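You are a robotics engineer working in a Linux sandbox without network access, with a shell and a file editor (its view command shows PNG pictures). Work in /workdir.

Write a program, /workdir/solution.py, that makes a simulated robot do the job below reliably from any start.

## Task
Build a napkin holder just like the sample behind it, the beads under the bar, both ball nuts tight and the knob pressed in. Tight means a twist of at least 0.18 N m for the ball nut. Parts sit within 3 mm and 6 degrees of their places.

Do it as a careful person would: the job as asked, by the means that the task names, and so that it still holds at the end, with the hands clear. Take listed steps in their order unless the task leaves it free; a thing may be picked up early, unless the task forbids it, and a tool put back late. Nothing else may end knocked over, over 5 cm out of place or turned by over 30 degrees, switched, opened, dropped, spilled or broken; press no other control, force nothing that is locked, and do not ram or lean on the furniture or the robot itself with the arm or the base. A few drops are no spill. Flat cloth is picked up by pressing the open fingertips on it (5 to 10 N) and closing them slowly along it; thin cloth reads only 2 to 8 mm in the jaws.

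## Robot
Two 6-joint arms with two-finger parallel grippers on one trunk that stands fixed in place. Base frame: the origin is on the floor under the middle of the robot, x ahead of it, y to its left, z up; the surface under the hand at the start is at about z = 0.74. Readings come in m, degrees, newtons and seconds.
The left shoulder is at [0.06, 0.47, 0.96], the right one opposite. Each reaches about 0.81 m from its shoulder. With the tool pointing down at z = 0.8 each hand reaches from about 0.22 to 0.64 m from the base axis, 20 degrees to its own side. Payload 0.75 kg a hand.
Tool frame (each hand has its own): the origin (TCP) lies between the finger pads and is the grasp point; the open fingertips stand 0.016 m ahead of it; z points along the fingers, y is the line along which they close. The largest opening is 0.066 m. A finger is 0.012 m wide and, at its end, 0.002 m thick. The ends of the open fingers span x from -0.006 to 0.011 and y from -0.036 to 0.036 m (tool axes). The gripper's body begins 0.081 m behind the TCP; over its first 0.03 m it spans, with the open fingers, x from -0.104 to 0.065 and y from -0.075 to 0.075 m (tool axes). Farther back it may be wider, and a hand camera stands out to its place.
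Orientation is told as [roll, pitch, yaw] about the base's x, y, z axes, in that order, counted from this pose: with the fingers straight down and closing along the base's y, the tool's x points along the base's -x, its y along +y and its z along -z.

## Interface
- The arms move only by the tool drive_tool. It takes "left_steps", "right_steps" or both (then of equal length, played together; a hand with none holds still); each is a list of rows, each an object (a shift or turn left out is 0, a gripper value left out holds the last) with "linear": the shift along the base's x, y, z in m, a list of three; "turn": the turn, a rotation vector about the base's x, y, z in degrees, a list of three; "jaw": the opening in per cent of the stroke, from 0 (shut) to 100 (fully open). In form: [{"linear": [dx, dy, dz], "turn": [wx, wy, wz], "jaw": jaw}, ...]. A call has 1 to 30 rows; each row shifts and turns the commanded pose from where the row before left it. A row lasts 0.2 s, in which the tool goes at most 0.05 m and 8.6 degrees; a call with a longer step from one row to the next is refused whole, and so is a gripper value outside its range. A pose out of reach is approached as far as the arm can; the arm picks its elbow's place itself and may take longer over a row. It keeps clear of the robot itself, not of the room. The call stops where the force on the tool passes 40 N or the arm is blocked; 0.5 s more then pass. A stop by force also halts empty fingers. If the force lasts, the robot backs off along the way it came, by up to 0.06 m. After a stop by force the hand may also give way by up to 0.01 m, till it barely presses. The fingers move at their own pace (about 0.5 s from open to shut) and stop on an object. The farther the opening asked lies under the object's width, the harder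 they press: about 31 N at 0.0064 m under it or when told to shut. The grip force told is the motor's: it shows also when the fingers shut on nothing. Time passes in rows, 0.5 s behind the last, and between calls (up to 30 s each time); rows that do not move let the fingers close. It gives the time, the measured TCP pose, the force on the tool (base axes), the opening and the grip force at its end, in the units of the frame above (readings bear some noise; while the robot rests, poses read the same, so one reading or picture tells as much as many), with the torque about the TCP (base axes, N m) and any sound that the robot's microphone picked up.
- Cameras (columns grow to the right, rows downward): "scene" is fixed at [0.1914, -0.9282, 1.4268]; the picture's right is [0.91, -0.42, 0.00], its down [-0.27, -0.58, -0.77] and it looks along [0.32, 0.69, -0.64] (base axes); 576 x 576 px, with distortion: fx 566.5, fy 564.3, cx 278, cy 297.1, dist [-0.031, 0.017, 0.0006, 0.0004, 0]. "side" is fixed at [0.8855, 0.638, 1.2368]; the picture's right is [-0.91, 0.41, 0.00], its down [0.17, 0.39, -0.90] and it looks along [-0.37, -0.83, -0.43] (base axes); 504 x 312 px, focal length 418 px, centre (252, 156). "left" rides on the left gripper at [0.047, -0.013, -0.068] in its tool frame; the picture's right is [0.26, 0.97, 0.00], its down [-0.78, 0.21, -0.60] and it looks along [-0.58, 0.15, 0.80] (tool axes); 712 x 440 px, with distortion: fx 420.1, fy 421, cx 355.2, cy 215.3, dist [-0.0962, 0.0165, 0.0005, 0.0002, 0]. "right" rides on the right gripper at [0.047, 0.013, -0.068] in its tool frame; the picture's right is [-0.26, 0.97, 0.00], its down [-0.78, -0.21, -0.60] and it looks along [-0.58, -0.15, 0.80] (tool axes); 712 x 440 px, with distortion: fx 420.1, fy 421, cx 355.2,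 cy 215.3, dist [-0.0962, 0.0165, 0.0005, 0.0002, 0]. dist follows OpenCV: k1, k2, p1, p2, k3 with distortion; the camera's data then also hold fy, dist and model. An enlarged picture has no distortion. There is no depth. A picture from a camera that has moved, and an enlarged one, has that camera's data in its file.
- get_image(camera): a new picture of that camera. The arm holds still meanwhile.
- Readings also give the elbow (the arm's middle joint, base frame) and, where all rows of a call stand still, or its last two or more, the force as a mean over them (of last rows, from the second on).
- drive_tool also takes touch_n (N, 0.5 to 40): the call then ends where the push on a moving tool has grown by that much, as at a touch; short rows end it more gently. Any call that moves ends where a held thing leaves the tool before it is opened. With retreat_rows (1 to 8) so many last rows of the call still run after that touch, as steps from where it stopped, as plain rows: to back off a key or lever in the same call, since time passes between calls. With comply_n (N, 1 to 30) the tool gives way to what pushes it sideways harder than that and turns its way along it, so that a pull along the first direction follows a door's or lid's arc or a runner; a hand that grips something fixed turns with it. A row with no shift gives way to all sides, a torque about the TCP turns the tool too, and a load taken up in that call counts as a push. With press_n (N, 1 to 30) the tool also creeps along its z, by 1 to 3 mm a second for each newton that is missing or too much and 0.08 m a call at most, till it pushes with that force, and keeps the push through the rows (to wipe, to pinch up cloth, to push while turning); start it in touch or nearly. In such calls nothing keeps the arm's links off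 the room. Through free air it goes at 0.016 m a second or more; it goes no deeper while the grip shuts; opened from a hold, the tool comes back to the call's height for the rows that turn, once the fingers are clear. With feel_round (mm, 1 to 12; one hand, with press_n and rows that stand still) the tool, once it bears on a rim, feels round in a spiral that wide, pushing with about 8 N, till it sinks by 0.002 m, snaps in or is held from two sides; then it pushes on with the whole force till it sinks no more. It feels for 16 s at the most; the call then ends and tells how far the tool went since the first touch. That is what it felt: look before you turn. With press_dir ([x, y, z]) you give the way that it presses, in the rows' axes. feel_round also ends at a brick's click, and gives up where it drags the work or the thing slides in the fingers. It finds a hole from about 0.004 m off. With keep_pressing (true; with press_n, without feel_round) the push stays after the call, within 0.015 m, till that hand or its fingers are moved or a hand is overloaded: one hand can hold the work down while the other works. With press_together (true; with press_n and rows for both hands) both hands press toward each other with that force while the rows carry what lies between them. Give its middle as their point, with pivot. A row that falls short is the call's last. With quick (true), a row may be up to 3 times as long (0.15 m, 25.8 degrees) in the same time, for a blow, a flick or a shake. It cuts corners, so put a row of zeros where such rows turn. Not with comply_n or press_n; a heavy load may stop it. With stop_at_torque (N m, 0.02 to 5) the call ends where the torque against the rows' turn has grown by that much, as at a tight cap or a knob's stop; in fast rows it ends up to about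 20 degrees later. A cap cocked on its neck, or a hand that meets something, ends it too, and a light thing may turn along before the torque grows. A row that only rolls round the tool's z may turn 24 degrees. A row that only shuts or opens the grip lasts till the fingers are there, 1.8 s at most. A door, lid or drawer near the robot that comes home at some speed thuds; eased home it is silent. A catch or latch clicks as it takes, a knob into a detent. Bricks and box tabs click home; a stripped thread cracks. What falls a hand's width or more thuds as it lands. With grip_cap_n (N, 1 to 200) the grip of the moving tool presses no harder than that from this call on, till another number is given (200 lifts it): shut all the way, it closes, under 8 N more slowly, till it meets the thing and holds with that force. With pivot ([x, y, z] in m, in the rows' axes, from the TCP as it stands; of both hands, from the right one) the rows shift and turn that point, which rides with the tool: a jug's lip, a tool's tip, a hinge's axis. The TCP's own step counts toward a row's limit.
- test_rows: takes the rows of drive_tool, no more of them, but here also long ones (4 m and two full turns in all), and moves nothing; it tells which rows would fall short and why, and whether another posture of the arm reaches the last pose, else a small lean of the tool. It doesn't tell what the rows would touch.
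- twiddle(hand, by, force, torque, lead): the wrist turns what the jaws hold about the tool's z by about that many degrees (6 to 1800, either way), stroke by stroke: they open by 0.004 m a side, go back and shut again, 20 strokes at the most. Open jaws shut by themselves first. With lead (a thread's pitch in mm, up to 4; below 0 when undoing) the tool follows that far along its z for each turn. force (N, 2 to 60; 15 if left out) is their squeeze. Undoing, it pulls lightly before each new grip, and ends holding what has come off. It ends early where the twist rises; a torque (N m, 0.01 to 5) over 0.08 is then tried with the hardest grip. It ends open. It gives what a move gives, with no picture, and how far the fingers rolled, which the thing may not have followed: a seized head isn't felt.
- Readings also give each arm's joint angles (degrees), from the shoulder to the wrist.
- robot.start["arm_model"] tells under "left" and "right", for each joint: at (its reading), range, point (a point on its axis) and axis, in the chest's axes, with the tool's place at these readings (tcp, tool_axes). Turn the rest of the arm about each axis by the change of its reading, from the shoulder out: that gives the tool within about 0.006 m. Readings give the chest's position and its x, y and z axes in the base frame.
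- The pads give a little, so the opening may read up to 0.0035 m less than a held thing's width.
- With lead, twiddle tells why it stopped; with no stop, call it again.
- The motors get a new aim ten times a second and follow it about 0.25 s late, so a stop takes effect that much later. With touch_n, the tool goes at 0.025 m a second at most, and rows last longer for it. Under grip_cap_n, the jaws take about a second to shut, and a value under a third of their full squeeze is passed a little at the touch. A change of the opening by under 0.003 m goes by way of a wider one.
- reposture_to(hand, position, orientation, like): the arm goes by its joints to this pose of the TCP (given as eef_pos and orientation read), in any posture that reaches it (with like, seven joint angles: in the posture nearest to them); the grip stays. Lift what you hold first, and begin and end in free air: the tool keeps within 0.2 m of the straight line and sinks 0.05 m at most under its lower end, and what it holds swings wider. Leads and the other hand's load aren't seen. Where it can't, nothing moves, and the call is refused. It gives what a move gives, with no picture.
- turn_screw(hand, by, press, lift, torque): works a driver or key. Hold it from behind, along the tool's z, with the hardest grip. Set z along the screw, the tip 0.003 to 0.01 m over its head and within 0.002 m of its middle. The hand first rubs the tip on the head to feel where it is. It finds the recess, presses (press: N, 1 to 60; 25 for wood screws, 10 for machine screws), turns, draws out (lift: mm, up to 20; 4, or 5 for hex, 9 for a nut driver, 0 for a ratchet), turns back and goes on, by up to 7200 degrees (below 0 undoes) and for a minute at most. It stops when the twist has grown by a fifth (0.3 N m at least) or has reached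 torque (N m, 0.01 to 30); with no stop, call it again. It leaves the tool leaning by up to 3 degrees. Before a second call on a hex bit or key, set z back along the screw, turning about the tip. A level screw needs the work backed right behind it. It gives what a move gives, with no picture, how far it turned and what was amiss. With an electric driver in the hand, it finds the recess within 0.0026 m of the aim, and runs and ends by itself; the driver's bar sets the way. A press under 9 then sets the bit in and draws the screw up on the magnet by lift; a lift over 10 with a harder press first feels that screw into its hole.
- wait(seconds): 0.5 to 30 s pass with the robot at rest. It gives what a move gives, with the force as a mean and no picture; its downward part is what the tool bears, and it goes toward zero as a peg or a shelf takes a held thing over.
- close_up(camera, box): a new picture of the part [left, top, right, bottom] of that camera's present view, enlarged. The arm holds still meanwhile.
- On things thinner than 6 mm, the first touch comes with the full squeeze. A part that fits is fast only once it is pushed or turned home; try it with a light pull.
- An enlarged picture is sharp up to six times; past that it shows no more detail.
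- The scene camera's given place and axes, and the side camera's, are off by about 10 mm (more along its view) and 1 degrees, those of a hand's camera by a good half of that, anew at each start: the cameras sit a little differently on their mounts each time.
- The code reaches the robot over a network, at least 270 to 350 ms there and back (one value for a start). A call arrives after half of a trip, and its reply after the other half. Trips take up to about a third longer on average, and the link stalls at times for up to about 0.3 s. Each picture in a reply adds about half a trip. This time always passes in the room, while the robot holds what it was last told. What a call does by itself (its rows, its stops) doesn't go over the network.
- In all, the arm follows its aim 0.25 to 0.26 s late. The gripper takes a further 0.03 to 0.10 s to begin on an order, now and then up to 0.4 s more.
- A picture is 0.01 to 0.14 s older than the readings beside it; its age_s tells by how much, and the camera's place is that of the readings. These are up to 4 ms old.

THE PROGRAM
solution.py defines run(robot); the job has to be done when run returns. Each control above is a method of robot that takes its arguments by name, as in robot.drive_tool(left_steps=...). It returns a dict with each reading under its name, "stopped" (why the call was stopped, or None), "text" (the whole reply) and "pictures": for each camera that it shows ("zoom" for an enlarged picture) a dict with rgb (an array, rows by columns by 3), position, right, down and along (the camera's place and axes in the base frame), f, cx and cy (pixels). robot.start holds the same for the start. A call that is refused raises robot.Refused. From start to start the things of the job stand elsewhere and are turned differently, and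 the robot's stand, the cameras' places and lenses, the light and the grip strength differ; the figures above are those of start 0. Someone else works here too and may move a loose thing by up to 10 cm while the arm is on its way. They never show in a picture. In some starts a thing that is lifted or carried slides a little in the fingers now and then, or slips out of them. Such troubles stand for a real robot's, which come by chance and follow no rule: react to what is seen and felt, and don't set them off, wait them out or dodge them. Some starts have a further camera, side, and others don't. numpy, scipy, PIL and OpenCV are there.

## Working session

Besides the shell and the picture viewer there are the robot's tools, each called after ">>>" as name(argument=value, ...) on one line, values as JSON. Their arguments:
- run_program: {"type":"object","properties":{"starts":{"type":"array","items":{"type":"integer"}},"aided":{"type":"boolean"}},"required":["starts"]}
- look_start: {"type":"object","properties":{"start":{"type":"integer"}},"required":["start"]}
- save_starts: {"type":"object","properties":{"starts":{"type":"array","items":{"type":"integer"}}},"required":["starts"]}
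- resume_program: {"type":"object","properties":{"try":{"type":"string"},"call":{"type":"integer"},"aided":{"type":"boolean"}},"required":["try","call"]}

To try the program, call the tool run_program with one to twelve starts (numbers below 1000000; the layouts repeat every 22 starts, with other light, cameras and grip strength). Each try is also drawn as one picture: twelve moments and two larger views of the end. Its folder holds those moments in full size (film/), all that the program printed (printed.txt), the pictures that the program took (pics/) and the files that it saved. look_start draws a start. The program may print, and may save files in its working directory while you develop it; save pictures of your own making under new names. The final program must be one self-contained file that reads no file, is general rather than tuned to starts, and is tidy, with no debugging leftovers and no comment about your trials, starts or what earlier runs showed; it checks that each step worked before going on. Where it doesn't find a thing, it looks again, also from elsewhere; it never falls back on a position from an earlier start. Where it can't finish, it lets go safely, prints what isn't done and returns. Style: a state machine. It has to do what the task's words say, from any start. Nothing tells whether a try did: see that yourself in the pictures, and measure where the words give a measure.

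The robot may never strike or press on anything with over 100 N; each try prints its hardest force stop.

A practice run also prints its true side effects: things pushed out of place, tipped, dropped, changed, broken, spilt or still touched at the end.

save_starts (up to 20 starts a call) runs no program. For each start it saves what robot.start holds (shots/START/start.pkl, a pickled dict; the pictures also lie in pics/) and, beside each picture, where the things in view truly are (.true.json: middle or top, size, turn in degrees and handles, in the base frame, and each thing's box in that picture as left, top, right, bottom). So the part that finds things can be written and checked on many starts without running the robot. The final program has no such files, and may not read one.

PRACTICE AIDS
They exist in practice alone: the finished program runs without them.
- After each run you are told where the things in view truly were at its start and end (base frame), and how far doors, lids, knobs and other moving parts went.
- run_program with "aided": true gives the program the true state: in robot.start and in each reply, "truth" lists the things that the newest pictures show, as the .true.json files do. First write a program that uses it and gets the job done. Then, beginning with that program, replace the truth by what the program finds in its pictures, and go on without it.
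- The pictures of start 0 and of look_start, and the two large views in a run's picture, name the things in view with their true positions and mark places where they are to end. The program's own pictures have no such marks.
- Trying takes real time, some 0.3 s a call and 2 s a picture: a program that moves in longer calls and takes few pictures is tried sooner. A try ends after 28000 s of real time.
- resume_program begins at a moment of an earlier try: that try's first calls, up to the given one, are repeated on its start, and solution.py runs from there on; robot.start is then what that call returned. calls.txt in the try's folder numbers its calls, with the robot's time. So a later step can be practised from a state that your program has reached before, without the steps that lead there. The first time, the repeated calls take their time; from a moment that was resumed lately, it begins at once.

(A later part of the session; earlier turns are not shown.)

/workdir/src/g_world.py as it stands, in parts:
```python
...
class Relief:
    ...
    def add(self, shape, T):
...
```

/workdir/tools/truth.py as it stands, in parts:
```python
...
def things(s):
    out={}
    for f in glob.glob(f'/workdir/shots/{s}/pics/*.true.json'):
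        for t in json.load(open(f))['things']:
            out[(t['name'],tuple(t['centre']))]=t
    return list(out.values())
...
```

```bash
cd /workdir; for s in 21 13; do echo == $s; grep -v "stored\|search\|\] go \|STATE\|look\|settle\|hold \|refind" runs/018_start$s/out.txt | cut -c1-150 | head -75; done
```

```text
== 21
[0] mount left 0.893 305
[1] mount right 0.955 331
[33] MOVE bead right 1.9/3.0 True [0.31 0.15 0.76] [ 0.35 -0.15  0.76]
[40] down [ 0.43 -0.1  -1.02  0.26 -0.2  -0.22] [-0.1 -1.3  2.8]
[41] grip 17.6 27.0 [-0.71  0.56 -0.65  0.34 -0.14 -0.2 ] [-0.8 -3.8  3.5]
[52] sink [-0.93 -0.4  -0.38] [-1.3 -3.   7.8]
[53] sink [-0.66  0.5  -0.6 ] [-0.5 -5.7 15.6]
[54]   ! right stopped in row 1 (right hand): it sank and bears again, or is held from two sides; the commanded pose is now the measured one {'the rig
[54] feel [  0.93   2.5  -15.42] [0.7 0.2 1.1] ['the right tool went since the first touch: [0.0017, 0.0023, -0.015]', 'stopped in row 1 (right hand):
[58] in [ 1.83  2.84  0.99  0.82 -0.44 -0.12] [-2.1 -3.5  7.9]
[61] inspect bead 0.84 0.86/96 [ 0.33 -0.79  0.7  -0.28  0.41 -0.01]
[61] CHECK bead 0.7
[61] MOVE bead left 0.5/5.2 False [0.31 0.2  0.76] [0.29 0.06 0.76]
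[71] down [ 0.27 -0.56  0.58  0.08  0.02  0.13] [ 0.  -1.3  1.9]
[72] grip 17.4 26.8 [ 0.81 -1.25  0.61 -0.18 -0.15  0.18] [ 1.1 -1.2  1. ]
[80] down [ 0.46 -0.25  0.83 -0.04 -0.   -0.24] [-1.6  1.   8.6]
[82] MOVE bead right 0.2/0.7 True [0.29 0.06 0.76] [ 0.51 -0.12  0.76]
[91] down [ 0.27  0.5  -0.15  0.   -0.31 -0.12] [0.5 0.7 1.3]
[92] grip 17.4 27.1 [-0.23  0.17 -0.75 -0.06 -0.18 -0.2 ] [ 0.  -0.9  2.7]
[99] sink [-0.31  0.63 -5.77] [ 1.1 -0.9  1.7]
[103] in [-0.22 -0.5   0.47 -0.03 -0.17 -0.71] [-3.  -2.4  7. ]
[106] inspect bead 0.79 0.82/101 [-0.6  -0.3   0.53 -1.76  1.14  0.  ]
[106] CHECK bead 0.5
[106] MOVE bar right 0.5/0.5 True [ 0.55 -0.43  0.76] [ 0.43 -0.13  0.78]
[109]   other 0.98 0.92 0.92/140 [ 1.55 -3.46  0.38 -0.81 -1.47  0.2 ]
[114] down [ 0.16 -0.12 -0.7  -0.22 -0.14 -0.08] [ 1.4 -0.2  1.6]
[115] grip 22.8 27.3 [ 0.25 -0.   -1.1  -0.23 -0.24 -0.23] [ 2.1 -0.1  3.7]
[122] sink [-0.15  0.74 -4.36] [ 0.8 -0.4  1.7]
[123] in [ 0.69  0.43  0.41  0.28 -0.13 -0.68] [ 0.7 -0.1  1.9]
[126] inspect bar 0.86 0.91/149 [-1.02  0.72  2.43 -0.84  1.31 -1.14]
[126] CHECK bar 2.4
[135] down [ 0.19  0.38 -0.    0.06  0.09 -0.21] [0.5 0.4 1.3]
[136] push 10 [ 383.54 -136.31  798.49] [1.1 0.7 4.4]
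[137] eased [ 383.54 -136.28  798.49] [ 0.4 -0.5  1. ]
[144] down [-0.34  0.04  0.78 -0.05 -0.1  -0.3 ] [ 0.3 -0.1  1.8]
[145] push 10 [ 470.03 -124.75  799.75] [2.  1.2 6.9]
[146] eased [ 470.03 -124.71  799.79] [-0.9 -2.4  3.4]
[148] inspect bar 0.99 1.00/81 [-0.1  -0.49  0.16  0.98 -1.72  0.96]
[148] CHECK bar 0.2
[148] MOVE dark spindle right 1.4/1.5 True [0.45 0.03 0.79] [ 0.36 -0.2   0.79]
[159] down [ 0.24  1.08  2.73  0.41 -0.32 -0.25] [0.1 1.3 1.7]
[159] TROUBLE the fingers did not get down beside the dark spindle
[173] MOVE dark spindle right 2.1/2.2 True [0.38 0.09 0.79] [ 0.36 -0.2   0.79]
[182] down [ 0.68  0.95 -0.61  0.1  -0.14 -0.33] [1.4 0.7 1.6]
[183] grip 11.5 26.8 [ 0.38  1.46 -1.07  0.18 -0.33 -0.33] [1.  2.5 3.7]
[184] TROUBLE the fingers did not close on the dark spindle
[198] MOVE dark spindle right 2.6/3.0 True [0.46 0.04 0.78] [ 0.36 -0.2   0.79]
[204] down [-0.77 -0.21  0.61 -0.02 -0.09 -0.37] [1.5 0.7 1.1]
[205] grip 11.7 26.8 [-1.13  0.24 -0.64  0.1   0.01 -0.39] [-0.8 -0.1  3.3]
[206] TROUBLE the fingers did not close on the dark spindle
[220] MOVE dark spindle right 2.6/3.0 True [0.38 0.09 0.78] [ 0.36 -0.2   0.79]
[227] down [ 0.03 -0.35 -0.25 -0.03 -0.05 -0.25] [0.6 1.2 1.2]
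[228] grip 11.8 27.0 [-0.22 -0.22 -0.38 -0.1  -0.15 -0.35] [-0.1 -1.3  3.1]
[229] TROUBLE the fingers did not close on the dark spindle
[242] MOVE dark spindle right 3.4/4.1 True [0.46 0.04 0.78] [ 0.36 -0.2   0.79]
[249] down [-0.21 -0.3   0.16  0.11 -0.32 -0.23] [0.1 0.4 1.6]
[250] grip 11.3 27.0 [ 0.21  0.    0.02  0.35 -0.34 -0.56] [0.4 0.3 2.9]
[251] TROUBLE the fingers did not close on the dark spindle
[265] MOVE dark spindle right 3.4/4.1 True [0.38 0.09 0.78] [ 0.36 -0.2   0.79]
[270] down [-0.86  1.57  0.23  0.05  0.27 -0.14] [0.1 1.2 1.7]
[271] grip 11.3 27.6 [-1.    1.9   0.16  0.22  0.11  0.04] [0.7 0.1 2.3]
[272] TROUBLE the fingers did not close on the dark spindle
== 13
[0] mount left 0.905 336
[1] mount right 0.88 324
[36] PULLS [np.int64(1), np.int64(1), np.int64(1), np.int64(1), np.int64(1), np.int64(0), np.int64(0), np.int64(0), np.int64(0), np.int64(0), np.int64
[40] down [-0.21 -1.43 -0.37 -0.39  0.03 -0.3 ] [1.  0.7 1.2]
[46] base [67.88 68.53  0.    0.    0.   26.74]
[46] PULLS [np.int64(0), np.int64(0), np.int64(0), np.int64(0), np.int64(0), np.int64(0), np.int64(0), np.int64(0), np.int64(0)] [-72.2  -72.16   0.  
[54] down [-0.65  0.56 -2.26  0.16 -0.02 -0.36] [-2.3 -1.6  0.8]
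[60] base [16.01 32.91  0.    0.    0.   16.88]
[60] PULLS [np.int64(0), np.int64(0), np.int64(0), np.int64(0)] [-13.71 -40.18   0.     0.     0.   -13.78]
[67] down [ 0.61  0.03  0.19  0.39 -0.08  0.02] [0.9 0.9 1.3]
[73] base [-1.03  7.41  0.    0.    0.   -3.29]
[73] MOVE bead left 0.7/1.9 True [0.41 0.32 0.76] [ 0.34 -0.12  0.76]
[80] down [ 1.12  0.31 -0.5  -0.06 -0.16 -0.11] [ 0.6 -0.4  1.8]
[81] grip 16.7 28.5 [ 0.84  0.65 -1.13  0.02 -0.09 -0.1 ] [ 0.  -0.2  3.2]
[91] sink [ 0.4  -1.06 -0.66] [-0.9  0.6  2.1]
[92] sink [ 0.75 -0.92 -3.21] [-1.7  0.9  6.6]
[94] in [-0.03 -2.68  0.02 -1.04 -0.45 -0.51] [ 0.8 -2.1  2.2]
[97] inspect bead 0.86 0.86/92 [-0.32  0.15  0.36 -0.1   0.18  0.  ]
[97] CHECK bead 0.4
[97] MOVE bead left 0.5/5.3 False [0.4  0.25 0.76] [0.35 0.03 0.75]
[103] down [-0.11  0.59  0.45  0.14  0.05  0.12] [-0.2 -0.2  1.6]
[104] grip 17.3 28.3 [-0.58  0.92 -0.45  0.22  0.12  0.13] [0.3 0.3 3.4]
[109] down [-0.62  2.77  0.37  0.59  0.16 -0.14] [ 0.2 -0.7  1.3]
[111] MOVE bead right 0.2/0.7 True [0.35 0.03 0.75] [ 0.5  -0.12  0.76]
[118] down [-0.01  1.17  0.48  0.38 -0.28 -0.09] [1.2 0.5 1.2]
[119] grip 17.0 28.0 [-0.44  0.75 -0.62  0.32 -0.18 -0.13] [ 0.3 -0.8  2.5]
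[127] sink [ 0.85  0.79 -0.48] [-0.9  0.1  6.2]
[128] sink [ 3.08  1.85 -0.64] [-2.1 -2.9  8.9]
[129]   ! right None {'the right tool went since the first touch': [-0.0059, -0.0061, -0.0875]} [3.5 3.6 1.3] w 16.8
[129] feel [ -1.9   -3.81 -88.27] [3.5 3.6 1.3] ['the right tool went since the first touch: [-0.0059, -0.0061, -0.0875]']
[133] in [-1.9  -3.97  0.96  3.13 -2.35  0.4 ] [-2.7 -1.1  8.6]
[136] inspect bead 0.82 0.83/98 [-0.56  0.12  0.77 -0.26  0.91  0.01]
[136] CHECK bead 0.8
[136] MOVE bar right 4.5/5.6 True [ 0.64 -0.32  0.76] [ 0.42 -0.12  0.78]
[139]   other 1.00 0.95 0.95/153 [-0.35 -3.02 -0.12  0.42 -0.5  -0.29]
[141]   other 0.99 0.95 0.95/158 [-0.31  0.24 -0.35  0.62 -0.47 -0.21]
[144] down [ 0.23  1.08  0.75  0.39  0.21 -0.07] [ 2.6 -0.2  1. ]
[145] grip 22.9 28.3 [ 1.22  0.97  0.37  0.38 -0.12  0.03] [4.6 2.  5.6]
[153] sink [-0.98  0.95 -5.05] [0.6 0.2 1.6]
[155] in [-0.95  0.86  0.3   0.08  0.1   0.34] [-1.  -1.3  3.5]
[158] inspect bar 0.90 0.90/150 [0.51 0.23 0.46 0.39 0.4  0.07]
[158] CHECK bar 0.5
[158] MOVE dark spindle left 3.5/4.5 True [0.54 0.12 0.79] [ 0.33 -0.18  0.79]
[166] down [ 0.11  0.79  0.57 -0.08  0.18 -0.05] [ 0.3 -0.7  2.3]
[167] grip 6.7 27.8 [-0.08  0.51  0.31 -0.15  0.3  -0.19] [-1.   1.5  5.2]
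[176] sink [ 0.35 -0.37 -1.23] [-1.2  3.2  2.6]
[177] sink [ 0.88 -2.02 -3.22] [ 0.4 -3.7  2.3]
[178] in [ 0.3  -0.5  -1.83 -0.29 -0.24 -0.54] [-1.7  2.3  3.1]
[178] before [ 331.9  -176.95  836.44]
[179] push 26 [ 330.58 -174.92  835.58] [ 2.4 -7.7 21. ]
[180] eased [ 331.43 -175.79  836.27] [-2.6  4.9  2.6]
[183] inspect dark spindle 0.69 0.90/97 [ 0.67 -1.1  -1.81  1.36  0.56 -0.01]
[183] CHECK dark spindle -1.8
[183] MOVE pale spindle left 3.6/4.9 True [0.54 0.18 0.79] [ 0.34 -0.15  0.79]
[190] down [-0.4   0.72  0.32 -0.25 -0.27 -0.03] [ 1.7 -0.4  1.6]
[191] grip 6.9 27.7 [-0.37  0.67 -1.32 -0.14 -0.33 -0.51] [ 0.3 -2.   4. ]
[202] sink [ 0.74 -1.08  0.82] [-0.2  1.   3.3]
[203] sink [ 1.25 -3.25  0.92] [ 0.1 -1.4  6. ]
[204]   ! left None {'the left tool went since the first touch': [-0.0006, 0.0012, -0.0008]} [ 1.2 -3.9  8.1] w 6.7
[204] feel [ 1.21 -2.31 -0.21] [ 1.2 -3.9  8.1] ['the left tool went since the first touch: [-0.0006, 0.0012, -0.0008]']
[214] sink [ 0.63 -0.15  0.68] [ 0.6 -1.2  1.6]
[215] sink [ 0.88 -1.2  -0.69] [-0.8  3.2  3.7]
[216]   ! left None {'the left tool went since the first touch': [-0.0004, 0.0023, -0.0007]} [ 1.7 -1.4  6.8] w 6.5
[216] feel [ 1.18 -1.02 -1.17] [ 1.7 -1.4  6.8] ['the left tool went since the first touch: [-0.0004, 0.0023, -0.0007]']
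[223] sink [ 0.47 -1.56 -0.11] [ 0.8 -1.5  6. ]
[224] sink [ 1.05 -3.41 -0.35] [ 2.5 -4.4  9.2]
[225]   ! left None {'the left tool went since the first touch': [-0.0005, 0.0019, -0.0007]} [ 3.7 -4.4  8.1] w 6.6
[225] feel [ 0.78 -1.55 -0.59] [ 3.7 -4.4  8.1] ['the left tool went since the first touch: [-0.0005, 0.0019, -0.0007]']
[227] TROUBLE the left hand cannot get there
[227] MOVE pale spindle left 0.0/4.1 False [ 0.33 -0.16  0.8 ] [ 0.34 -0.06  0.79]
[236] sink [ 1.22 -0.85 -1.65] [-1.4  0.4  4. ]
[237] sink [ 2.14 -2.89 -2.14] [ 0.5 -0.3  5. ]
[238]   ! left None {'the left tool went since the first touch': [-0.0012, 0.0022, -0.0003]} [-1.7  3.6  5.2] w 6.6
[238] feel [ 1.18 -0.96 -2.3 ] [-1.7  3.6  5.2] ['the left tool went since the first touch: [-0.0012, 0.0022, -0.0003]']
[248] sink [ 0.36 -0.28  0.7 ] [-0.7  0.   1.5]
```

```bash
cd /workdir; sed -n 1,128p src/c_shapes.py; cat tools/t_z.py; grep -n "TABLE_Z\b.*=\|BASE_Z.*=" src/*.py | head -3
```

```text
# ---------------------------------------------------------------- the kit, in mm

TABLE_Z = 0.740
TRAY_Z = TABLE_Z + 16 * MM
BASE_Z = TABLE_Z + 18 * MM
ROD_X, ROD_TOP = 80 * MM, 93 * MM
HOLES_Y = vec(-60, -31, 31, 60) * MM
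SLOT_Y = -70 * MM
PLINTH_Z = TABLE_Z + 40 * MM


def mm(*values):
    return np.array(values, float) * MM


def slot_shape():
    shape = Shape().box(mm(-40, -7.4, 0), mm(40, 7.4, 11.8), bottom=False)
    for k in (-1, 1):
        shape.line(mm(-35.5, 3.5 * k, 11.8), mm(35.5, 3.5 * k, 11.8), UP, UP, darker=vec(0, -k, 0))
        shape.line(mm(35.5 * k, -3.5, 11.8), mm(35.5 * k, 3.5, 11.8), UP, UP, darker=vec(-k, 0, 0))
    return shape


def base_shape():
    shape = block_shape(98, 78, 18)
    for x in (-ROD_X, ROD_X):
        for y in HOLES_Y:
            shape.circle(vec(x, y, 0), 4 * MM, hole=True)
        shape.round(mm((2.75, 2), (2.75, 91.5), (1.8, 92.5)), (x, 0, 0), 0.002).post(2.9 * MM, 0, ROD_TOP, (x, 0, 0))
        shape.circle(vec(x, 0, 92.4 * MM), 1.8 * MM, n=10)
    return shape


def block_shape(half_x, half_y, height):
    return Shape().box(mm(-half_x, -half_y, -height), mm(half_x, half_y, 0), bottom=False, step=0.004)


def peg_shape():
    return Shape().post(2.5 * MM, 0, 10 * MM)


def spindle_shape():
    half = [(6.5, 14), (6.2, 16), (5.1, 19.8), (6.2, 23.5), (6.5, 25.5), (6.5, 30)]
    tenon = [(4, 30), (4, 39), (2.5, 40.5)]
    shape = Shape().round(mm(*[(r, -z) for r, z in half[::-1]], *half))
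    shape.round(mm(*tenon)).round(mm(*[(r, -z) for r, z in tenon[::-1]]))
    for k in (-1, 1):
        shape.circle(mm(0, 0, 30 * k), 6.5 * MM, k).circle(mm(0, 0, 40.5 * k), 2.5 * MM, k, n=10)
        shape.post(6.5 * MM, 24.5 * MM * k, 30 * MM * k)
    return shape.post(6.5 * MM, -15 * MM, 15 * MM).post(5.3 * MM, -25 * MM, 25 * MM).post(4 * MM, -40 * MM, 40 * MM)


def collar_shape():
    shape = Shape().round(mm((7.3, -4), (8, -3.3), (8, 3.3), (7.3, 4)), step=0.0007)
    for k in (-1, 1):
        shape.circle(mm(0, 0, 4 * k), 3.5 * MM, k, hole=True)
        shape.rim(4 * k * MM, 7.3 * MM, UP * k, vec(1, 0, k)).rim(3.3 * k * MM, 8 * MM, vec(1, 0, k), vec(1, 0, 0))
        shape.post(7.3 * MM, 4 * k * MM, 3.3 * k * MM, top_radius=8 * MM)
    return shape.post(8 * MM, -3.3 * MM, 3.3 * MM)


def bead_shape():
    shape = Shape().ball(mm(0, 0, 0), 9.22 * MM, -6 * MM, 6 * MM)
    for k in (-1, 1):
        shape.circle(mm(0, 0, 6 * k), 3.4 * MM, k, hole=True).rim(6 * k * MM, 7 * MM, UP * k, vec(1, 0, 0.8 * k))
        shape.post(7 * MM, 6 * k * MM, 0, top_radius=9.2 * MM)
    return shape


def strip_shape(half_length, half_width, holes):
    shape = Shape().box(mm(-half_length, -half_width, -6), mm(half_length, half_width, 6))
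    for x, radius in holes:
        for k in (-1, 1):
            shape.circle(mm(x, 0, 6 * k), radius * MM, k, hole=True)
    return shape


def rail_shape():
    return strip_shape(75, 11, [(0, 3.6), (-31, 4.2), (31, 4.2), (-60, 4.2), (60, 4.2)])


def bar_shape():
    return strip_shape(94, 12, [(0, 3.6), (-80, 3.8), (80, 3.8)])


def plate_shape():
    return Shape().box(mm(-35, -3, -14), mm(35, 3, 14))


def nut_shape():
    shape = Shape().ball(mm(0, 0, 0), 12.5 * MM, -10.3 * MM).round(mm((7, -12.5), (7, -10.4)), step=0.0005)
    shape.circle(mm(0, 0, -12.5), 7 * MM, -1, n=28).circle(mm(0, 0, -12.5), 3.2 * MM, -1, hole=True)
    for k in (-1, 1):
        shape.post(12.5 * MM, 0, 7 * MM * k, top_radius=10.4 * MM).post(10.4 * MM, 7 * MM * k, 12 * MM * k, top_radius=4.5 * MM)
    return shape


def knob_shape():
    shape = Shape().round(mm((3, -8), (4, -7), (4, 0)))
    shape.round(mm((8, 0), (8, 3), (5, 6), (5, 10), (11, 13), (11, 20.5), (10.3, 22.2), (8.5, 23)))
    outward = vec(1, 0, 0)
    shape.rim(0, 8 * MM, -UP, outward).rim(13 * MM, 11 * MM, vec(1, 0, -2), outward)
    shape.rim(22.6 * MM, 9.8 * MM, vec(1, 0, 2), vec(2, 0, 1))
    return shape.post(11 * MM, 13 * MM, 22.5 * MM).post(8 * MM, 0, 3 * MM).post(4.5 * MM, -8 * MM, 13 * MM)


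def finger_edges(width):
    """The outline of the two fingers that their own camera sees, in the tool's axes."""
    shape = Shape()
    for k in (-1, 1):
        def at(x, y, z):
            return vec(x * MM, k * (width / 2 + y * MM), z * MM)
        inward, front = vec(0, -k, 0), vec(1, 0, 0)
        near, far = at(8.1, 0.07, 16), at(-1.9, 0.07, 16)
        shape.line(near, far, inward, inward, 0.0005, -UP).line(far, at(-15.8, 3.9, -24), inward, inward, 0.0007, front)
        shape.line(at(8.1, 1.6, 16), at(16.25, 18.9, -24), front, front, 0.0007, inward)
        shape.line(near, at(16.06, 3.9, -24), inward, inward, 0.001)
    return shape


def finger_solids(width):
    tip = mm((8.1, 0, 16), (-1.9, 0, 16), (8.1, 1.6, 16), (-1.9, 1.6, 16),
             (17.5, 4.4, -30), (-18, 4.4, -30), (17.5, 21.5, -30), (-18, 21.5, -30))
    root = mm((17.5, 4.4, -30), (-18, 4.4, -30), (17.5, 24, -28), (-18, 24, -28), (24, 12, -34),
              (26, 12, -60), (26, 36, -60), (24, 33, -34), (-24, 5, -60), (-24, 36, -60))
    return [(corners + vec(0, width / 2, 0)) * vec(1, k, 1) for k in (-1, 1) for corners in (tip, root)]
# t_z.py run half_px scale cols call...: crops about the noted part, raw beside overlay
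from lib import *
run=sys.argv[1]; half=int(sys.argv[2]); sc=int(sys.argv[3]); cols=int(sys.argv[4]); calls=list(map(int,sys.argv[5:])); L=load(run); n=0; ims=[]; cur=None; items=[]
KIND={k.name:k for k in (BEAD,COLLAR,BAR,RAIL,DARK_SPINDLE,PALE_SPINDLE,PLATE,NUT,KNOB)}
MEM={'base':BASE_MEMBERS,'rack':RACK_MEMBERS,'tray':TRAY_MEMBERS}
for name,kw,r in L:
    if name not in('note','refused','start'):
        n+=1; cur=None
        if n in calls and r.get('pictures'): cur=dict(v=View(dec(list(r['pictures'].values())[0])),n=n,fix=[],part=None); items.append(cur)
    elif name=='note' and cur:
        if kw=='view': cur['v'].T=r[1]; cur['fix']=r[4]; cur['tool']=r[2]
        if kw=='part': cur['part']=r
for c in items:
    v=c['v']; raw=draw(v,[(KIND['bead'].shape,SAME)],pose((0,0,9)),sc=sc); im=raw.copy()
    for nm,T in c['fix']:
        if nm in MEM: draw(v,MEM[nm],T,im=im,sc=sc,col=(0,200,0))
    p=apply(c['tool'],TIP)
    if c['part']: draw(v,[(KIND[c['part'][0]].shape,SAME)],c['part'][1],im=im,sc=sc,col=(0,0,255)); p=c['part'][1][:3,3]
    u=np.clip(v.project(p)[0],half,(v.width-half,v.height-half)).astype(int)*sc; h=half*sc
    for i in (raw,im)[:1+(not os.environ.get('RAW'))]:
        ims.append(i[u[1]-h:u[1]+h,u[0]-h:u[0]+h].copy()); cv2.putText(ims[-1],str(c['n']),(3,14),0,.5,(0,255,255),1)
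cv2.imwrite('/workdir/view/out.png',mont(ims,cols))
src/c_shapes.py:5:TABLE_Z = 0.740
src/c_shapes.py:7:BASE_Z = TABLE_Z + 18 * MM
```

```bash
cd /workdir/tools; grep -n "refind dark\|hold dark\|hold pale\|refind pale\|inspect" ../runs/018_start13/out.txt | head -12; python3 t_z.py 018_start13 80 4 2 161 170; python3 truth.py 2>&1 | head -3; cat truth.py | head -30
```

```text
97:[97] inspect bead 0.86 0.86/92 [-0.32  0.15  0.36 -0.1   0.18  0.  ]
138:[136] inspect bead 0.82 0.83/98 [-0.56  0.12  0.77 -0.26  0.91  0.01]
165:[158] inspect bar 0.90 0.90/150 [0.51 0.23 0.46 0.39 0.4  0.07]
173:[161] refind dark spindle 0.81 0.82/59 [ 1.55  1.47 -2.11 -0.38  0.78  0.02]
180:[170] hold dark spindle [(0.93, 101)] [-2.93 -0.17  3.15  0.59 -5.87 -0.34]
182:[172] hold dark spindle [(0.91, 102)] [-0.61  0.17  0.37 -0.18 -1.08  0.12]
192:[183] inspect dark spindle 0.69 0.90/97 [ 0.67 -1.1  -1.81  1.36  0.56 -0.01]
199:[186] refind pale spindle 0.79 0.80/68 [ 0.58  0.86 -0.66 -1.08 -0.16 -0.06]
206:[194] hold pale spindle [(0.73, 88), (0.77, 87)] [ 2.73 -1.   -0.85  0.32  3.31 -0.19]
208:[196] hold pale spindle [(0.81, 94)] [-2.97 -0.15  1.86  0.74 -3.21 -0.55]
215:[206] hold pale spindle [(0.82, 102)] [-4.82  0.76  4.87 -0.45 -7.67  0.38]
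217:[208] hold pale spindle [(0.84, 98)] [ 2.15 -0.99 -2.77  1.11  1.57 -0.75]
0 B(0.503,-0.184,0.796,0) P(0.623,0.095,0.774,-89) W(0.623,-0.475,0.762,-13) R(0.320,-0.289,0.746,76) R(0.451,-0.606,0.760,-104,t11) C(0.392,-0.061,0.744,93)
1 B(0.372,-0.150,0.796,-72) P(0.490,0.167,0.774,-94) W(0.515,-0.440,0.762,-94) R(0.600,-0.400,0.746,-89) R(0.379,-0.448,0.762,81) C(0.475,0.280,0.760,-176)
2 B(0.468,-0.145,0.796,71) P(0.590,0.126,0.774,-86) W(0.635,-0.401,0.762,29,t10) R(0.375,-0.605,0.746,-163) R(0.457,-0.404,0.762,-89) C(0.607,0.008,0.760,141)
import json,glob
def things(s):
    out={}
    for f in glob.glob(f'/workdir/shots/{s}/pics/*.true.json'):
        for t in json.load(open(f))['things']:
            out[(t['name'],tuple(t['centre']))]=t
    return list(out.values())
if __name__=='__main__':
    names=set()
    for s in range(24):
        T=things(s)
        names|={t['name'] for t in T}
        o=[]
        for n,a in [('holder base','B'),('name plate','P'),('teal weight bar','W'),('top rail','R'),('brass collar','C')]:
            for t in T:
                if t['name']==n: o.append(f"{a}({t['centre'][0]:.3f},{t['centre'][1]:.3f},{t['centre'][2]:.3f},{t['yaw']:.0f}"+(f",t{t['tilt']}" if t['tilt'] else '')+')')
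        print(s,' '.join(o))
    print(names)
    for s in range(24):
        for t in things(s):
            if t['name'] not in ('holder base','name plate','teal weight bar','top rail','brass collar','teal bead','dark spindle','pale spindle'): print(s,t)
```

View /workdir/view/out.png

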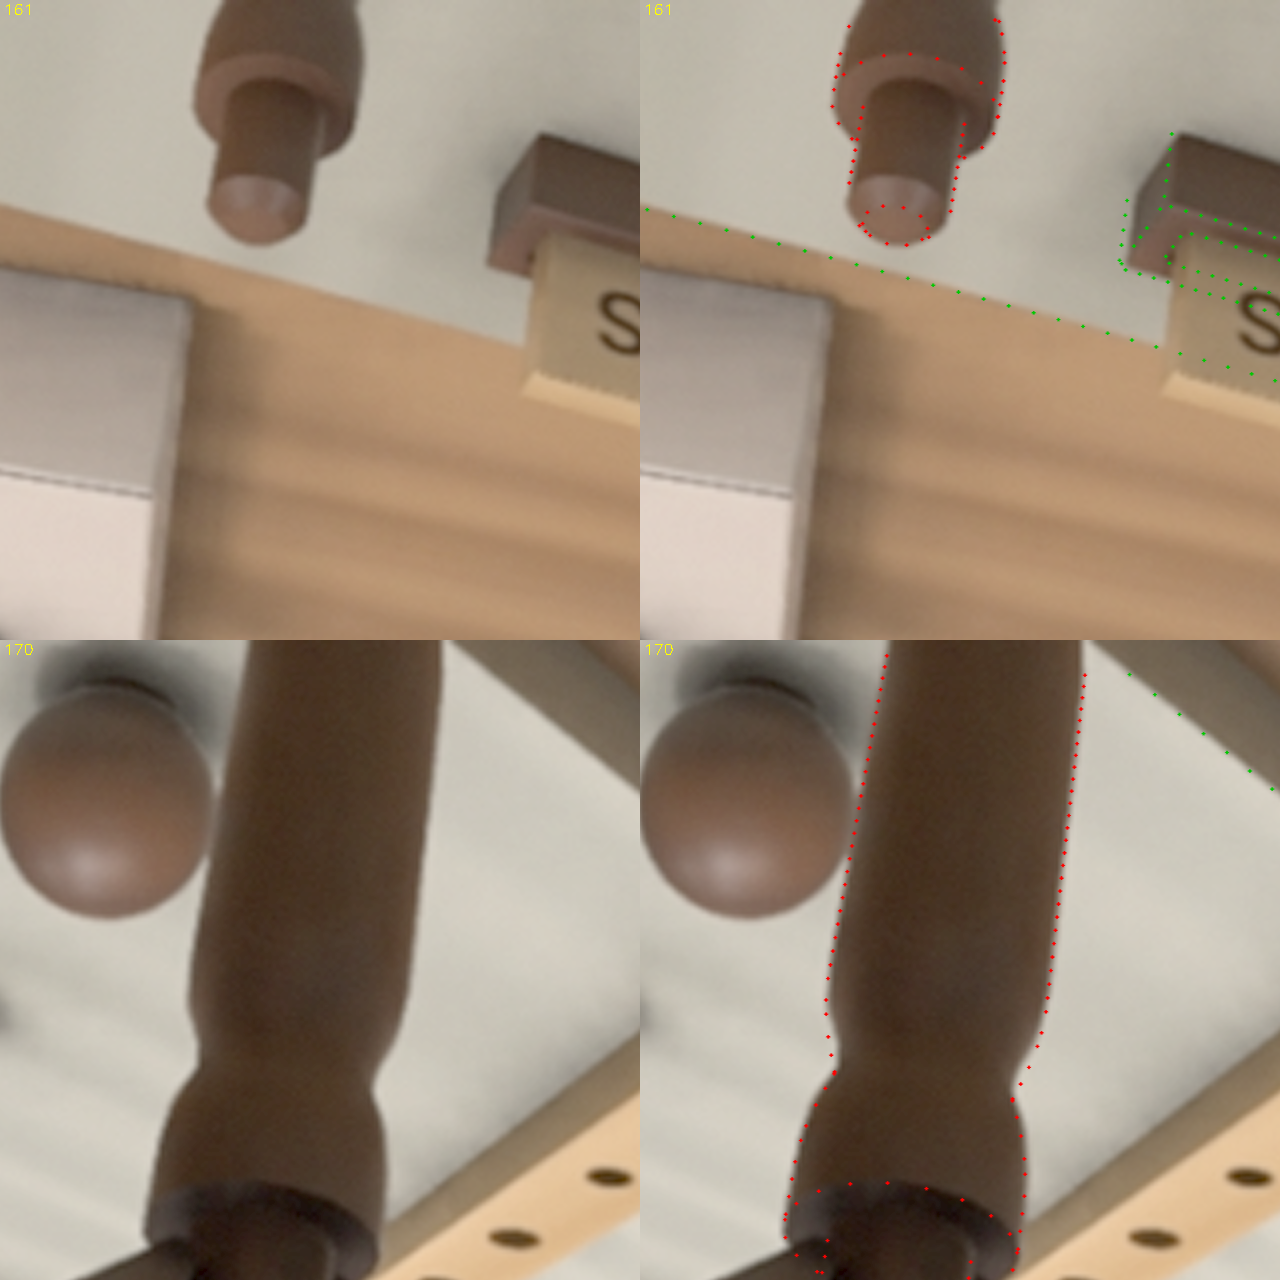

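```bash
cd /workdir/tools; python3 - <<'E'
from truth import *
seen=set()
for s in range(24):
    for t in things(s):
        k=(t['name'],tuple(t['size']) if 'size' in t else None)
        if t['name'] not in seen:
            seen.add(t['name']); print(s,{k:v for k,v in t.items() if k not in('box',)})
E
```

```text
0 {'name': 'holder base', 'centre': [0.503, -0.184, 0.796], 'size': [0.196, 0.156, 0.111], 'yaw': 0.0, 'tilt': 0, 'foot_top_z': [0.74, 0.851]}
0 {'name': 'teal bead', 'centre': [0.406, 0.175, 0.762], 'size': [0.019, 0.018, 0.012], 'yaw': -89.0, 'tilt': 0, 'foot_top_z': [0.756, 0.768]}
0 {'name': 'teal weight bar', 'centre': [0.623, -0.475, 0.762], 'size': [0.188, 0.024, 0.012], 'yaw': -13.0, 'tilt': 0, 'foot_top_z': [0.756, 0.768]}
0 {'name': 'name plate', 'centre': [0.623, 0.095, 0.774], 'size': [0.07, 0.006, 0.028], 'yaw': -89.0, 'tilt': 0, 'foot_top_z': [0.76, 0.788]}
0 {'name': 'dark spindle', 'centre': [0.551, 0.178, 0.786], 'size': [0.013, 0.013, 0.081], 'yaw': -89.0, 'tilt': 0, 'foot_top_z': [0.745, 0.826]}
0 {'name': 'pale spindle', 'centre': [0.552, 0.122, 0.786], 'size': [0.013, 0.013, 0.081], 'yaw': -89.0, 'tilt': 0, 'foot_top_z': [0.745, 0.826]}
0 {'name': 'top rail', 'centre': [0.32, -0.289, 0.746], 'size': [0.15, 0.022, 0.012], 'yaw': 76.0, 'tilt': 0, 'foot_top_z': [0.74, 0.752]}
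0 {'name': 'brass collar', 'centre': [0.392, -0.061, 0.744], 'size': [0.016, 0.015, 0.008], 'yaw': 93.0, 'tilt': 0, 'foot_top_z': [0.74, 0.748]}
```

```bash
cd /workdir; grep -n "^def \|^class \|    def " src/b_vision.py src/h_finding.py src/d_calibration.py | cut -c1-150; sed -n '/^class Fit/,/^def overhead/p' src/b_vision.py | head -150; cat tools/t_depth.py
```

```text
src/b_vision.py:6:def box_corners(low, high):
src/b_vision.py:10:class Shape:
src/b_vision.py:13:    def __init__(self):
src/b_vision.py:21:    def _add(self, points, tangents, first, second, darker=0.0):
src/b_vision.py:27:    def line(self, a, b, first, second, step=0.002, darker=0.0):
src/b_vision.py:32:    def circle(self, centre, radius, facing=1, hole=False, dark=True, n=20):
src/b_vision.py:38:    def rim(self, z, radius, first, second, n=40):
src/b_vision.py:44:    def box(self, low, high, bottom=True, step=0.002, solid=True):
src/b_vision.py:60:    def round(self, profile, at=(0, 0, 0), step=0.001):
src/b_vision.py:72:    def ball(self, centre, radius, low=-1.0, high=1.0):
src/b_vision.py:76:    def post(self, radius, low, high, at=(0, 0, 0), top_radius=None):
src/b_vision.py:83:    def radius(self):
src/b_vision.py:88:    def planes(self):
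src/b_vision.py:93:    def outline(self, eye):
src/b_vision.py:123:    def hides(self, eye, points, margin, clear=0.0015):
src/b_vision.py:148:class View:
src/b_vision.py:151:    def __init__(self, picture):
src/b_vision.py:163:    def smooth(self):
src/b_vision.py:166:    def pixels(self, local):
src/b_vision.py:177:    def project(self, points):
src/b_vision.py:180:    def rays(self, pixels):
src/b_vision.py:185:    def on_level(self, pixels, z):
src/b_vision.py:189:    def shows(self, pixels, border=3):
src/b_vision.py:195:    def sample(self, pixels):
src/b_vision.py:202:    def edge_maps(self, step):
src/b_vision.py:208:    def hues(self):
src/b_vision.py:216:    def tinted(self, tint):
src/b_vision.py:222:    def covered(self, solids, T):
src/b_vision.py:235:def contrast(change, level):
src/b_vision.py:242:def edge_maps(image, step):
src/b_vision.py:259:class Fit:
src/b_vision.py:262:    def __init__(self, T, information, support, count, cost, pull=np.zeros(6), pixels=()):
src/b_vision.py:266:    def measurement(self):
src/b_vision.py:272:    def merit(self):
src/b_vision.py:276:def contour(view, members, T, others=(), spacing=4.0, whole=False):
src/b_vision.py:302:def edge_candidates(view, pixels, normals, signs, reach):
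src/b_vision.py:320:def pixel_rates(view, T, points, normals):
src/b_vision.py:330:def refine(view, members, T, prior, covariance, others=(), reaches=(9, 5, 3), spacing=4.0):
src/b_vision.py:357:def search(view, members, T, covariance, others=(), most=3, step=3):
src/b_vision.py:402:def locate(view, members, T, covariance, others=(), wide=True):
src/b_vision.py:409:def spread(shift, turn, about=None, T=None):
src/b_vision.py:415:def lever(start, end):
src/b_vision.py:422:def carried(covariance, start, end):
src/b_vision.py:426:def overhead(views, low, high, grain):
src/b_vision.py:451:def sweep(view, members, poses, gate, most, step=2, block=128):
src/h_finding.py:8:def around(point, distance):
src/h_finding.py:13:def tiles(view, pixels):
src/h_finding.py:29:def share(view, tint, size):
src/h_finding.py:34:def within(view, pixels):
src/h_finding.py:42:def spot_fixture(views, fixture, members, corners, taken):
src/h_finding.py:64:def match_part(view, world, part, T, doubt, wide=True):
src/h_finding.py:73:def identify(view, world, relief, part, pixel, turned):
src/h_finding.py:91:def spot_part(view, world, part, rests, most, zone):
src/d_calibration.py:6:class Belief:
src/d_calibration.py:9:    def __init__(self):
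src/d_calibration.py:12:    def __getitem__(self, name):
src/d_calibration.py:15:    def reset(self, name, mean, sigma):
src/d_calibration.py:25:    def loosen(self, name, sigma):
src/d_calibration.py:28:    def linearise(self, function, names, at=None):
src/d_calibration.py:41:    def predict(self, function, names):
src/d_calibration.py:45:    def update(self, function, names, seen, noise, gate=math.inf, at=None):
src/d_calibration.py:62:def level_pose(place, z):
src/d_calibration.py:66:def camera_pose(picture):
src/d_calibration.py:71:def tool_reading(reply, hand):
class Fit:
    """The result of matching shapes to a picture."""

    def __init__(self, T, information, support, count, cost, pull=np.zeros(6), pixels=()):
        self.T, self.information, self.support, self.count, self.cost = T, information, support, count, cost
        self.pull, self.pixels, self.worth = pull, pixels, 0.0

    def measurement(self):
        """The pose that the picture alone tells, and its covariance."""
        covariance = np.linalg.inv(self.information + np.linalg.inv(spread(0.05, 30)))
        return nudged(self.T, covariance @ self.pull), covariance / TRUST

    @property
    def merit(self):
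        return (self.support - 0.35) * self.count - self.cost


def contour(view, members, T, others=(), spacing=4.0, whole=False):
    """The visible contour of members (shape, pose within T): points in T's axes, pixel normals, darker sides, owners."""
    to_camera = inv(view.T) @ T
    eye = inv(to_camera)[:3, 3]
    rows = []
    for owner, (shape, M) in enumerate(members):
        P, N, sign = shape.outline(apply(inv(M), eye))
        rows.append(np.c_[apply(M, P), N @ M[:3, :3].T, sign, np.full(len(P), owner)])
    rows = np.vstack(rows)
    local = apply(to_camera, rows[:, :3])
    pixels = view.pixels(local)
    keep = (local[:, 2] > 0.02) & (whole or view.shows(pixels))
    rows, local, pixels = rows[keep], local[keep], pixels[keep]
    normals = unit((rows[:, 3:6] @ to_camera[:3, :3].T)[:, :2])
    cell = np.c_[pixels // spacing, np.arctan2(normals[:, 1], normals[:, 0]) // 0.8] @ vec(1e6, 1e2, 1)
    keep = np.sort(np.unique(cell, return_index=True)[1])
    rows, normals = rows[keep], normals[keep]
    hidden = np.zeros(len(rows), bool)
    for shape, M in members:
        hidden |= shape.hides(apply(inv(M), eye), apply(inv(M), rows[:, :3]), -0.0003)
    for shape, M, margin in others:
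        back = inv(M) @ T
        hidden |= shape.hides(apply(back, eye), apply(back, rows[:, :3]), margin)
    return rows[~hidden, :3], normals[~hidden], rows[~hidden, 6], rows[~hidden, 7].astype(int)


def edge_candidates(view, pixels, normals, signs, reach):
    """Offsets along each normal at which the picture has an edge, and how much each is to be believed."""
    offsets = np.arange(-reach - 4, reach + 5, dtype=np.float32)
    line = pixels[:, None] + normals[:, None] * offsets[None, :, None]
    along = np.c_[-normals[:, 1], normals[:, 0]][:, None] * 0.9
    ahead, behind = view.sample(line + along), view.sample(line - along)
    colours = (view.sample(line) + ahead + behind) / 3
    level = cv2.blur(colours, (7, 1))[:, 1:-1]
    strength, grey = contrast((colours[:, 2:] - colours[:, :-2]) / 2, level)
    sideways = contrast((ahead - behind)[:, 1:-1] / 1.8, level)[0]
    left, mid, right = strength[:, 2:-4], strength[:, 3:-3], strength[:, 4:-2]
    sharp = np.maximum(mid - np.minimum(strength[:, :-6], strength[:, 6:]), 0)
    belief = sharp ** 2 / (sharp ** 2 + 0.018 ** 2) * (0.6 + 0.4 * np.tanh(sharp / 0.1))
    belief *= (mid >= left) & (mid > right) & (grey[:, 3:-3] * signs[:, None] >= 0) & (sideways[:, 3:-3] < 0.8 * mid)
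    belief *= view.shows(line[:, 4:-4].reshape(-1, 2), 1).reshape(belief.shape)
    return offsets[4:-4] + 0.5 * (left - right) / np.minimum(left - 2 * mid + right, -1e-9) * (belief > 0), belief


def pixel_rates(view, T, points, normals):
    """How far each point moves along its pixel normal as T is nudged."""
    world = apply(T, points)
    local = apply(inv(view.T), world)
    pixels = view.pixels(local)
    rate = np.stack([((view.pixels(local + axis * 1e-5) - pixels) * normals).sum(1) / 1e-5 for axis in np.eye(3)], 1)
    rate = rate @ view.T[:3, :3].T
    return pixels, np.c_[rate, np.cross(world - T[:3, 3], rate)]


def refine(view, members, T, prior, covariance, others=(), reaches=(9, 5, 3), spacing=4.0):
    """Slide the members' pose from T onto the picture's edges, held by a prior pose with that covariance."""
    precision = np.linalg.inv(covariance)
    result = Fit(T, np.zeros((6, 6)), 0.0, 0, 0.0)
    for reach in reaches:
        points, normals, signs, _ = contour(view, members, T, others, spacing)
        if len(points) < 6:
            return result
        pixels, J = pixel_rates(view, T, points, normals)
        offsets, belief = edge_candidates(view, pixels, normals, signs, reach)
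        away, step = difference(T, prior), np.zeros(6)
        for width in np.geomspace(reach * 0.6, max(0.8, reach * 0.22), 6):
            miss = offsets - (J @ step)[:, None]
            like = belief * np.exp(-0.5 * (miss / width) ** 2)
            total = like.sum(1)
            weight = total / (total + 0.15) / (width ** 2 + 0.5)
            information = (J * weight[:, None]).T @ J
            pull = J.T @ (weight * (like * miss).sum(1) / (total + 1e-9))
            step += np.linalg.solve(information + precision, pull - precision @ (away + step))
        T = nudged(T, step)
        close = (belief * np.exp(-0.5 * ((offsets - (J @ step)[:, None]) / 1.2) ** 2)).max(1)
        away = difference(T, prior)
        result = Fit(T, information, float(np.minimum(close / 0.6, 1).mean()), len(points),
                     0.5 * away @ precision @ away, precision @ away, pixels)
    return result


def search(view, members, T, covariance, others=(), most=3, step=3):
    """Poses near T at which the members' contour, shifted, turned and scaled as a whole, lies on the picture's edges."""
    points, normals, _, _ = contour(view, members, T, others, 7.0)
    if len(points) < 6:
        return []
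    pick = np.linspace(0, len(points) - 1, min(len(points), 160)).astype(int)
    points, normals = points[pick], normals[pick]
    pixels, Ju = pixel_rates(view, T, points, vec(1, 0))
    Jv = pixel_rates(view, T, points, vec(0, 1))[1]
    J = np.stack([Ju, Jv], 1)
    mean = J.mean(0)
    root = np.linalg.cholesky(covariance)
    _, spread, modes = np.linalg.svd((J - mean).reshape(-1, 6) @ root / math.sqrt(len(points)), full_matrices=False)
    shift_covariance = mean @ covariance @ mean.T + np.eye(2)
    span = np.minimum(np.ceil(3 * np.sqrt(np.diag(shift_covariance)) / step).astype(int), 40)
    maps = np.pad(view.edge_maps(step), ((0, 0), (90, 90), (90, 90)))
    layer = np.round(np.arctan2(normals[:, 1], normals[:, 0]) / (math.pi / 8)).astype(int) % 8
    windows = np.lib.stride_tricks.sliding_window_view(maps, (2 * span[1] + 1, 2 * span[0] + 1), (1, 2))
    shifts = np.stack(np.meshgrid(np.arange(-span[0], span[0] + 1), np.arange(-span[1], span[1] + 1)), -1) * step
    penalty = 0.004 * np.einsum("...i,ij,...j", shifts, np.linalg.inv(shift_covariance), shifts)
    counts = [min(int(2.2 * s / (1.1 * step) + 0.5), limit) for s, limit in zip(spread, (4, 3, 1))]
    found = []
    for amounts in itertools.product(*(np.linspace(-2.2, 2.2, 2 * n + 1) if n else [0.0] for n in counts)):
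        bend = root @ (modes[:3].T @ amounts)
        moved = pixels + (J - mean) @ bend
        u, v = np.clip(np.round(moved / step).astype(int) + 90 - span, 0, np.array(windows.shape[2:0:-1]) - 1).T
        score = windows[layer, v, u].mean(0) - penalty - 0.004 * np.dot(amounts, amounts)
        best = np.unravel_index(score.argmax(), score.shape)
        found.append((score[best], moved + shifts[best]))
    poses, taken = [], []
    for _, moved in sorted(found, key=lambda item: -item[0]):
        if all(np.abs(moved - other).mean() > 1.5 * step for other in taken):
            taken.append(moved)
            guess = T
            for _ in range(2):
                now = view.project(apply(guess, points))
                A = J.reshape(-1, 6) / 4
                guess = nudged(guess, np.linalg.solve(A.T @ A + np.linalg.inv(covariance), A.T @ (moved - now).ravel() / 4
                                                      - np.linalg.solve(covariance, difference(guess, T))))
            poses.append(guess)
            if len(poses) == most:
                break
    return poses


def locate(view, members, T, covariance, others=(), wide=True):
    """The pose near T that best explains the picture."""
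    guesses = [T] + (search(view, members, T, covariance, others) if wide else [])
    fits = [refine(view, members, guess, T, covariance, others, (7, 4), 6.0) for guess in guesses]
    return refine(view, members, max(fits, key=lambda fit: fit.merit).T, T, covariance, others, (3, 3), 3.0)


# t_depth.py runs...: for each noted part, how a fit with free depth differs along the ray
from lib import *
KIND={k.name:k for k in (BEAD,COLLAR,BAR,RAIL,DARK_SPINDLE,PALE_SPINDLE,PLATE,NUT,KNOB)}
def samples(runs,kinds=None):
  for run in runs:
    n=0; cur=None
    for name,kw,r in load(run):
        if name not in('note','refused','start'):
            n+=1; cur=list(r['pictures'].values())[0] if r.get('pictures') else None; note=None
        elif name=='note' and cur:
            if kw=='view': note=r
            if kw=='part' and note and (not kinds or r[0] in kinds):
                v=View(dec(cur)); v.T=inv(note[2])@note[1]; v.blind=cv2.dilate(v.covered(finger_solids(note[3]),SAME).astype(np.uint8),np.ones((7,7),np.uint8))>0; v.T=note[1]
                if len(contour(v,[(KIND[r[0]].shape,SAME)],r[1])[0])>50: yield run,n,v,KIND[r[0]],r[1],note
if __name__=='__main__':
  for run,n,v,kind,T0,note in samples(sys.argv[1:]):
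    T=T0; others=[(sh,Tf@M,-0.001) for nm,Tf in note[4] if nm=='base' for sh,M in BASE_MEMBERS]
    for _ in range(5): f=refine(v,[(kind.shape,SAME)],T,T,spread(0.002,2),others,(3,3),3.0); T=f.T
    ray=T0[:3,3]-v.T[:3,3]; d=(T-T0)[:3,3]@unit(ray)
    print(run,n,kind.name,'held' if norm((T0-note[2])[:3,3])<0.025 else 'free','sup %.2f/%d'%(f.support,f.count),'dist %.0f along %.1f = %.1f%%'%(norm(ray)*1e3,d*1e3,d/norm(ray)*100))
```

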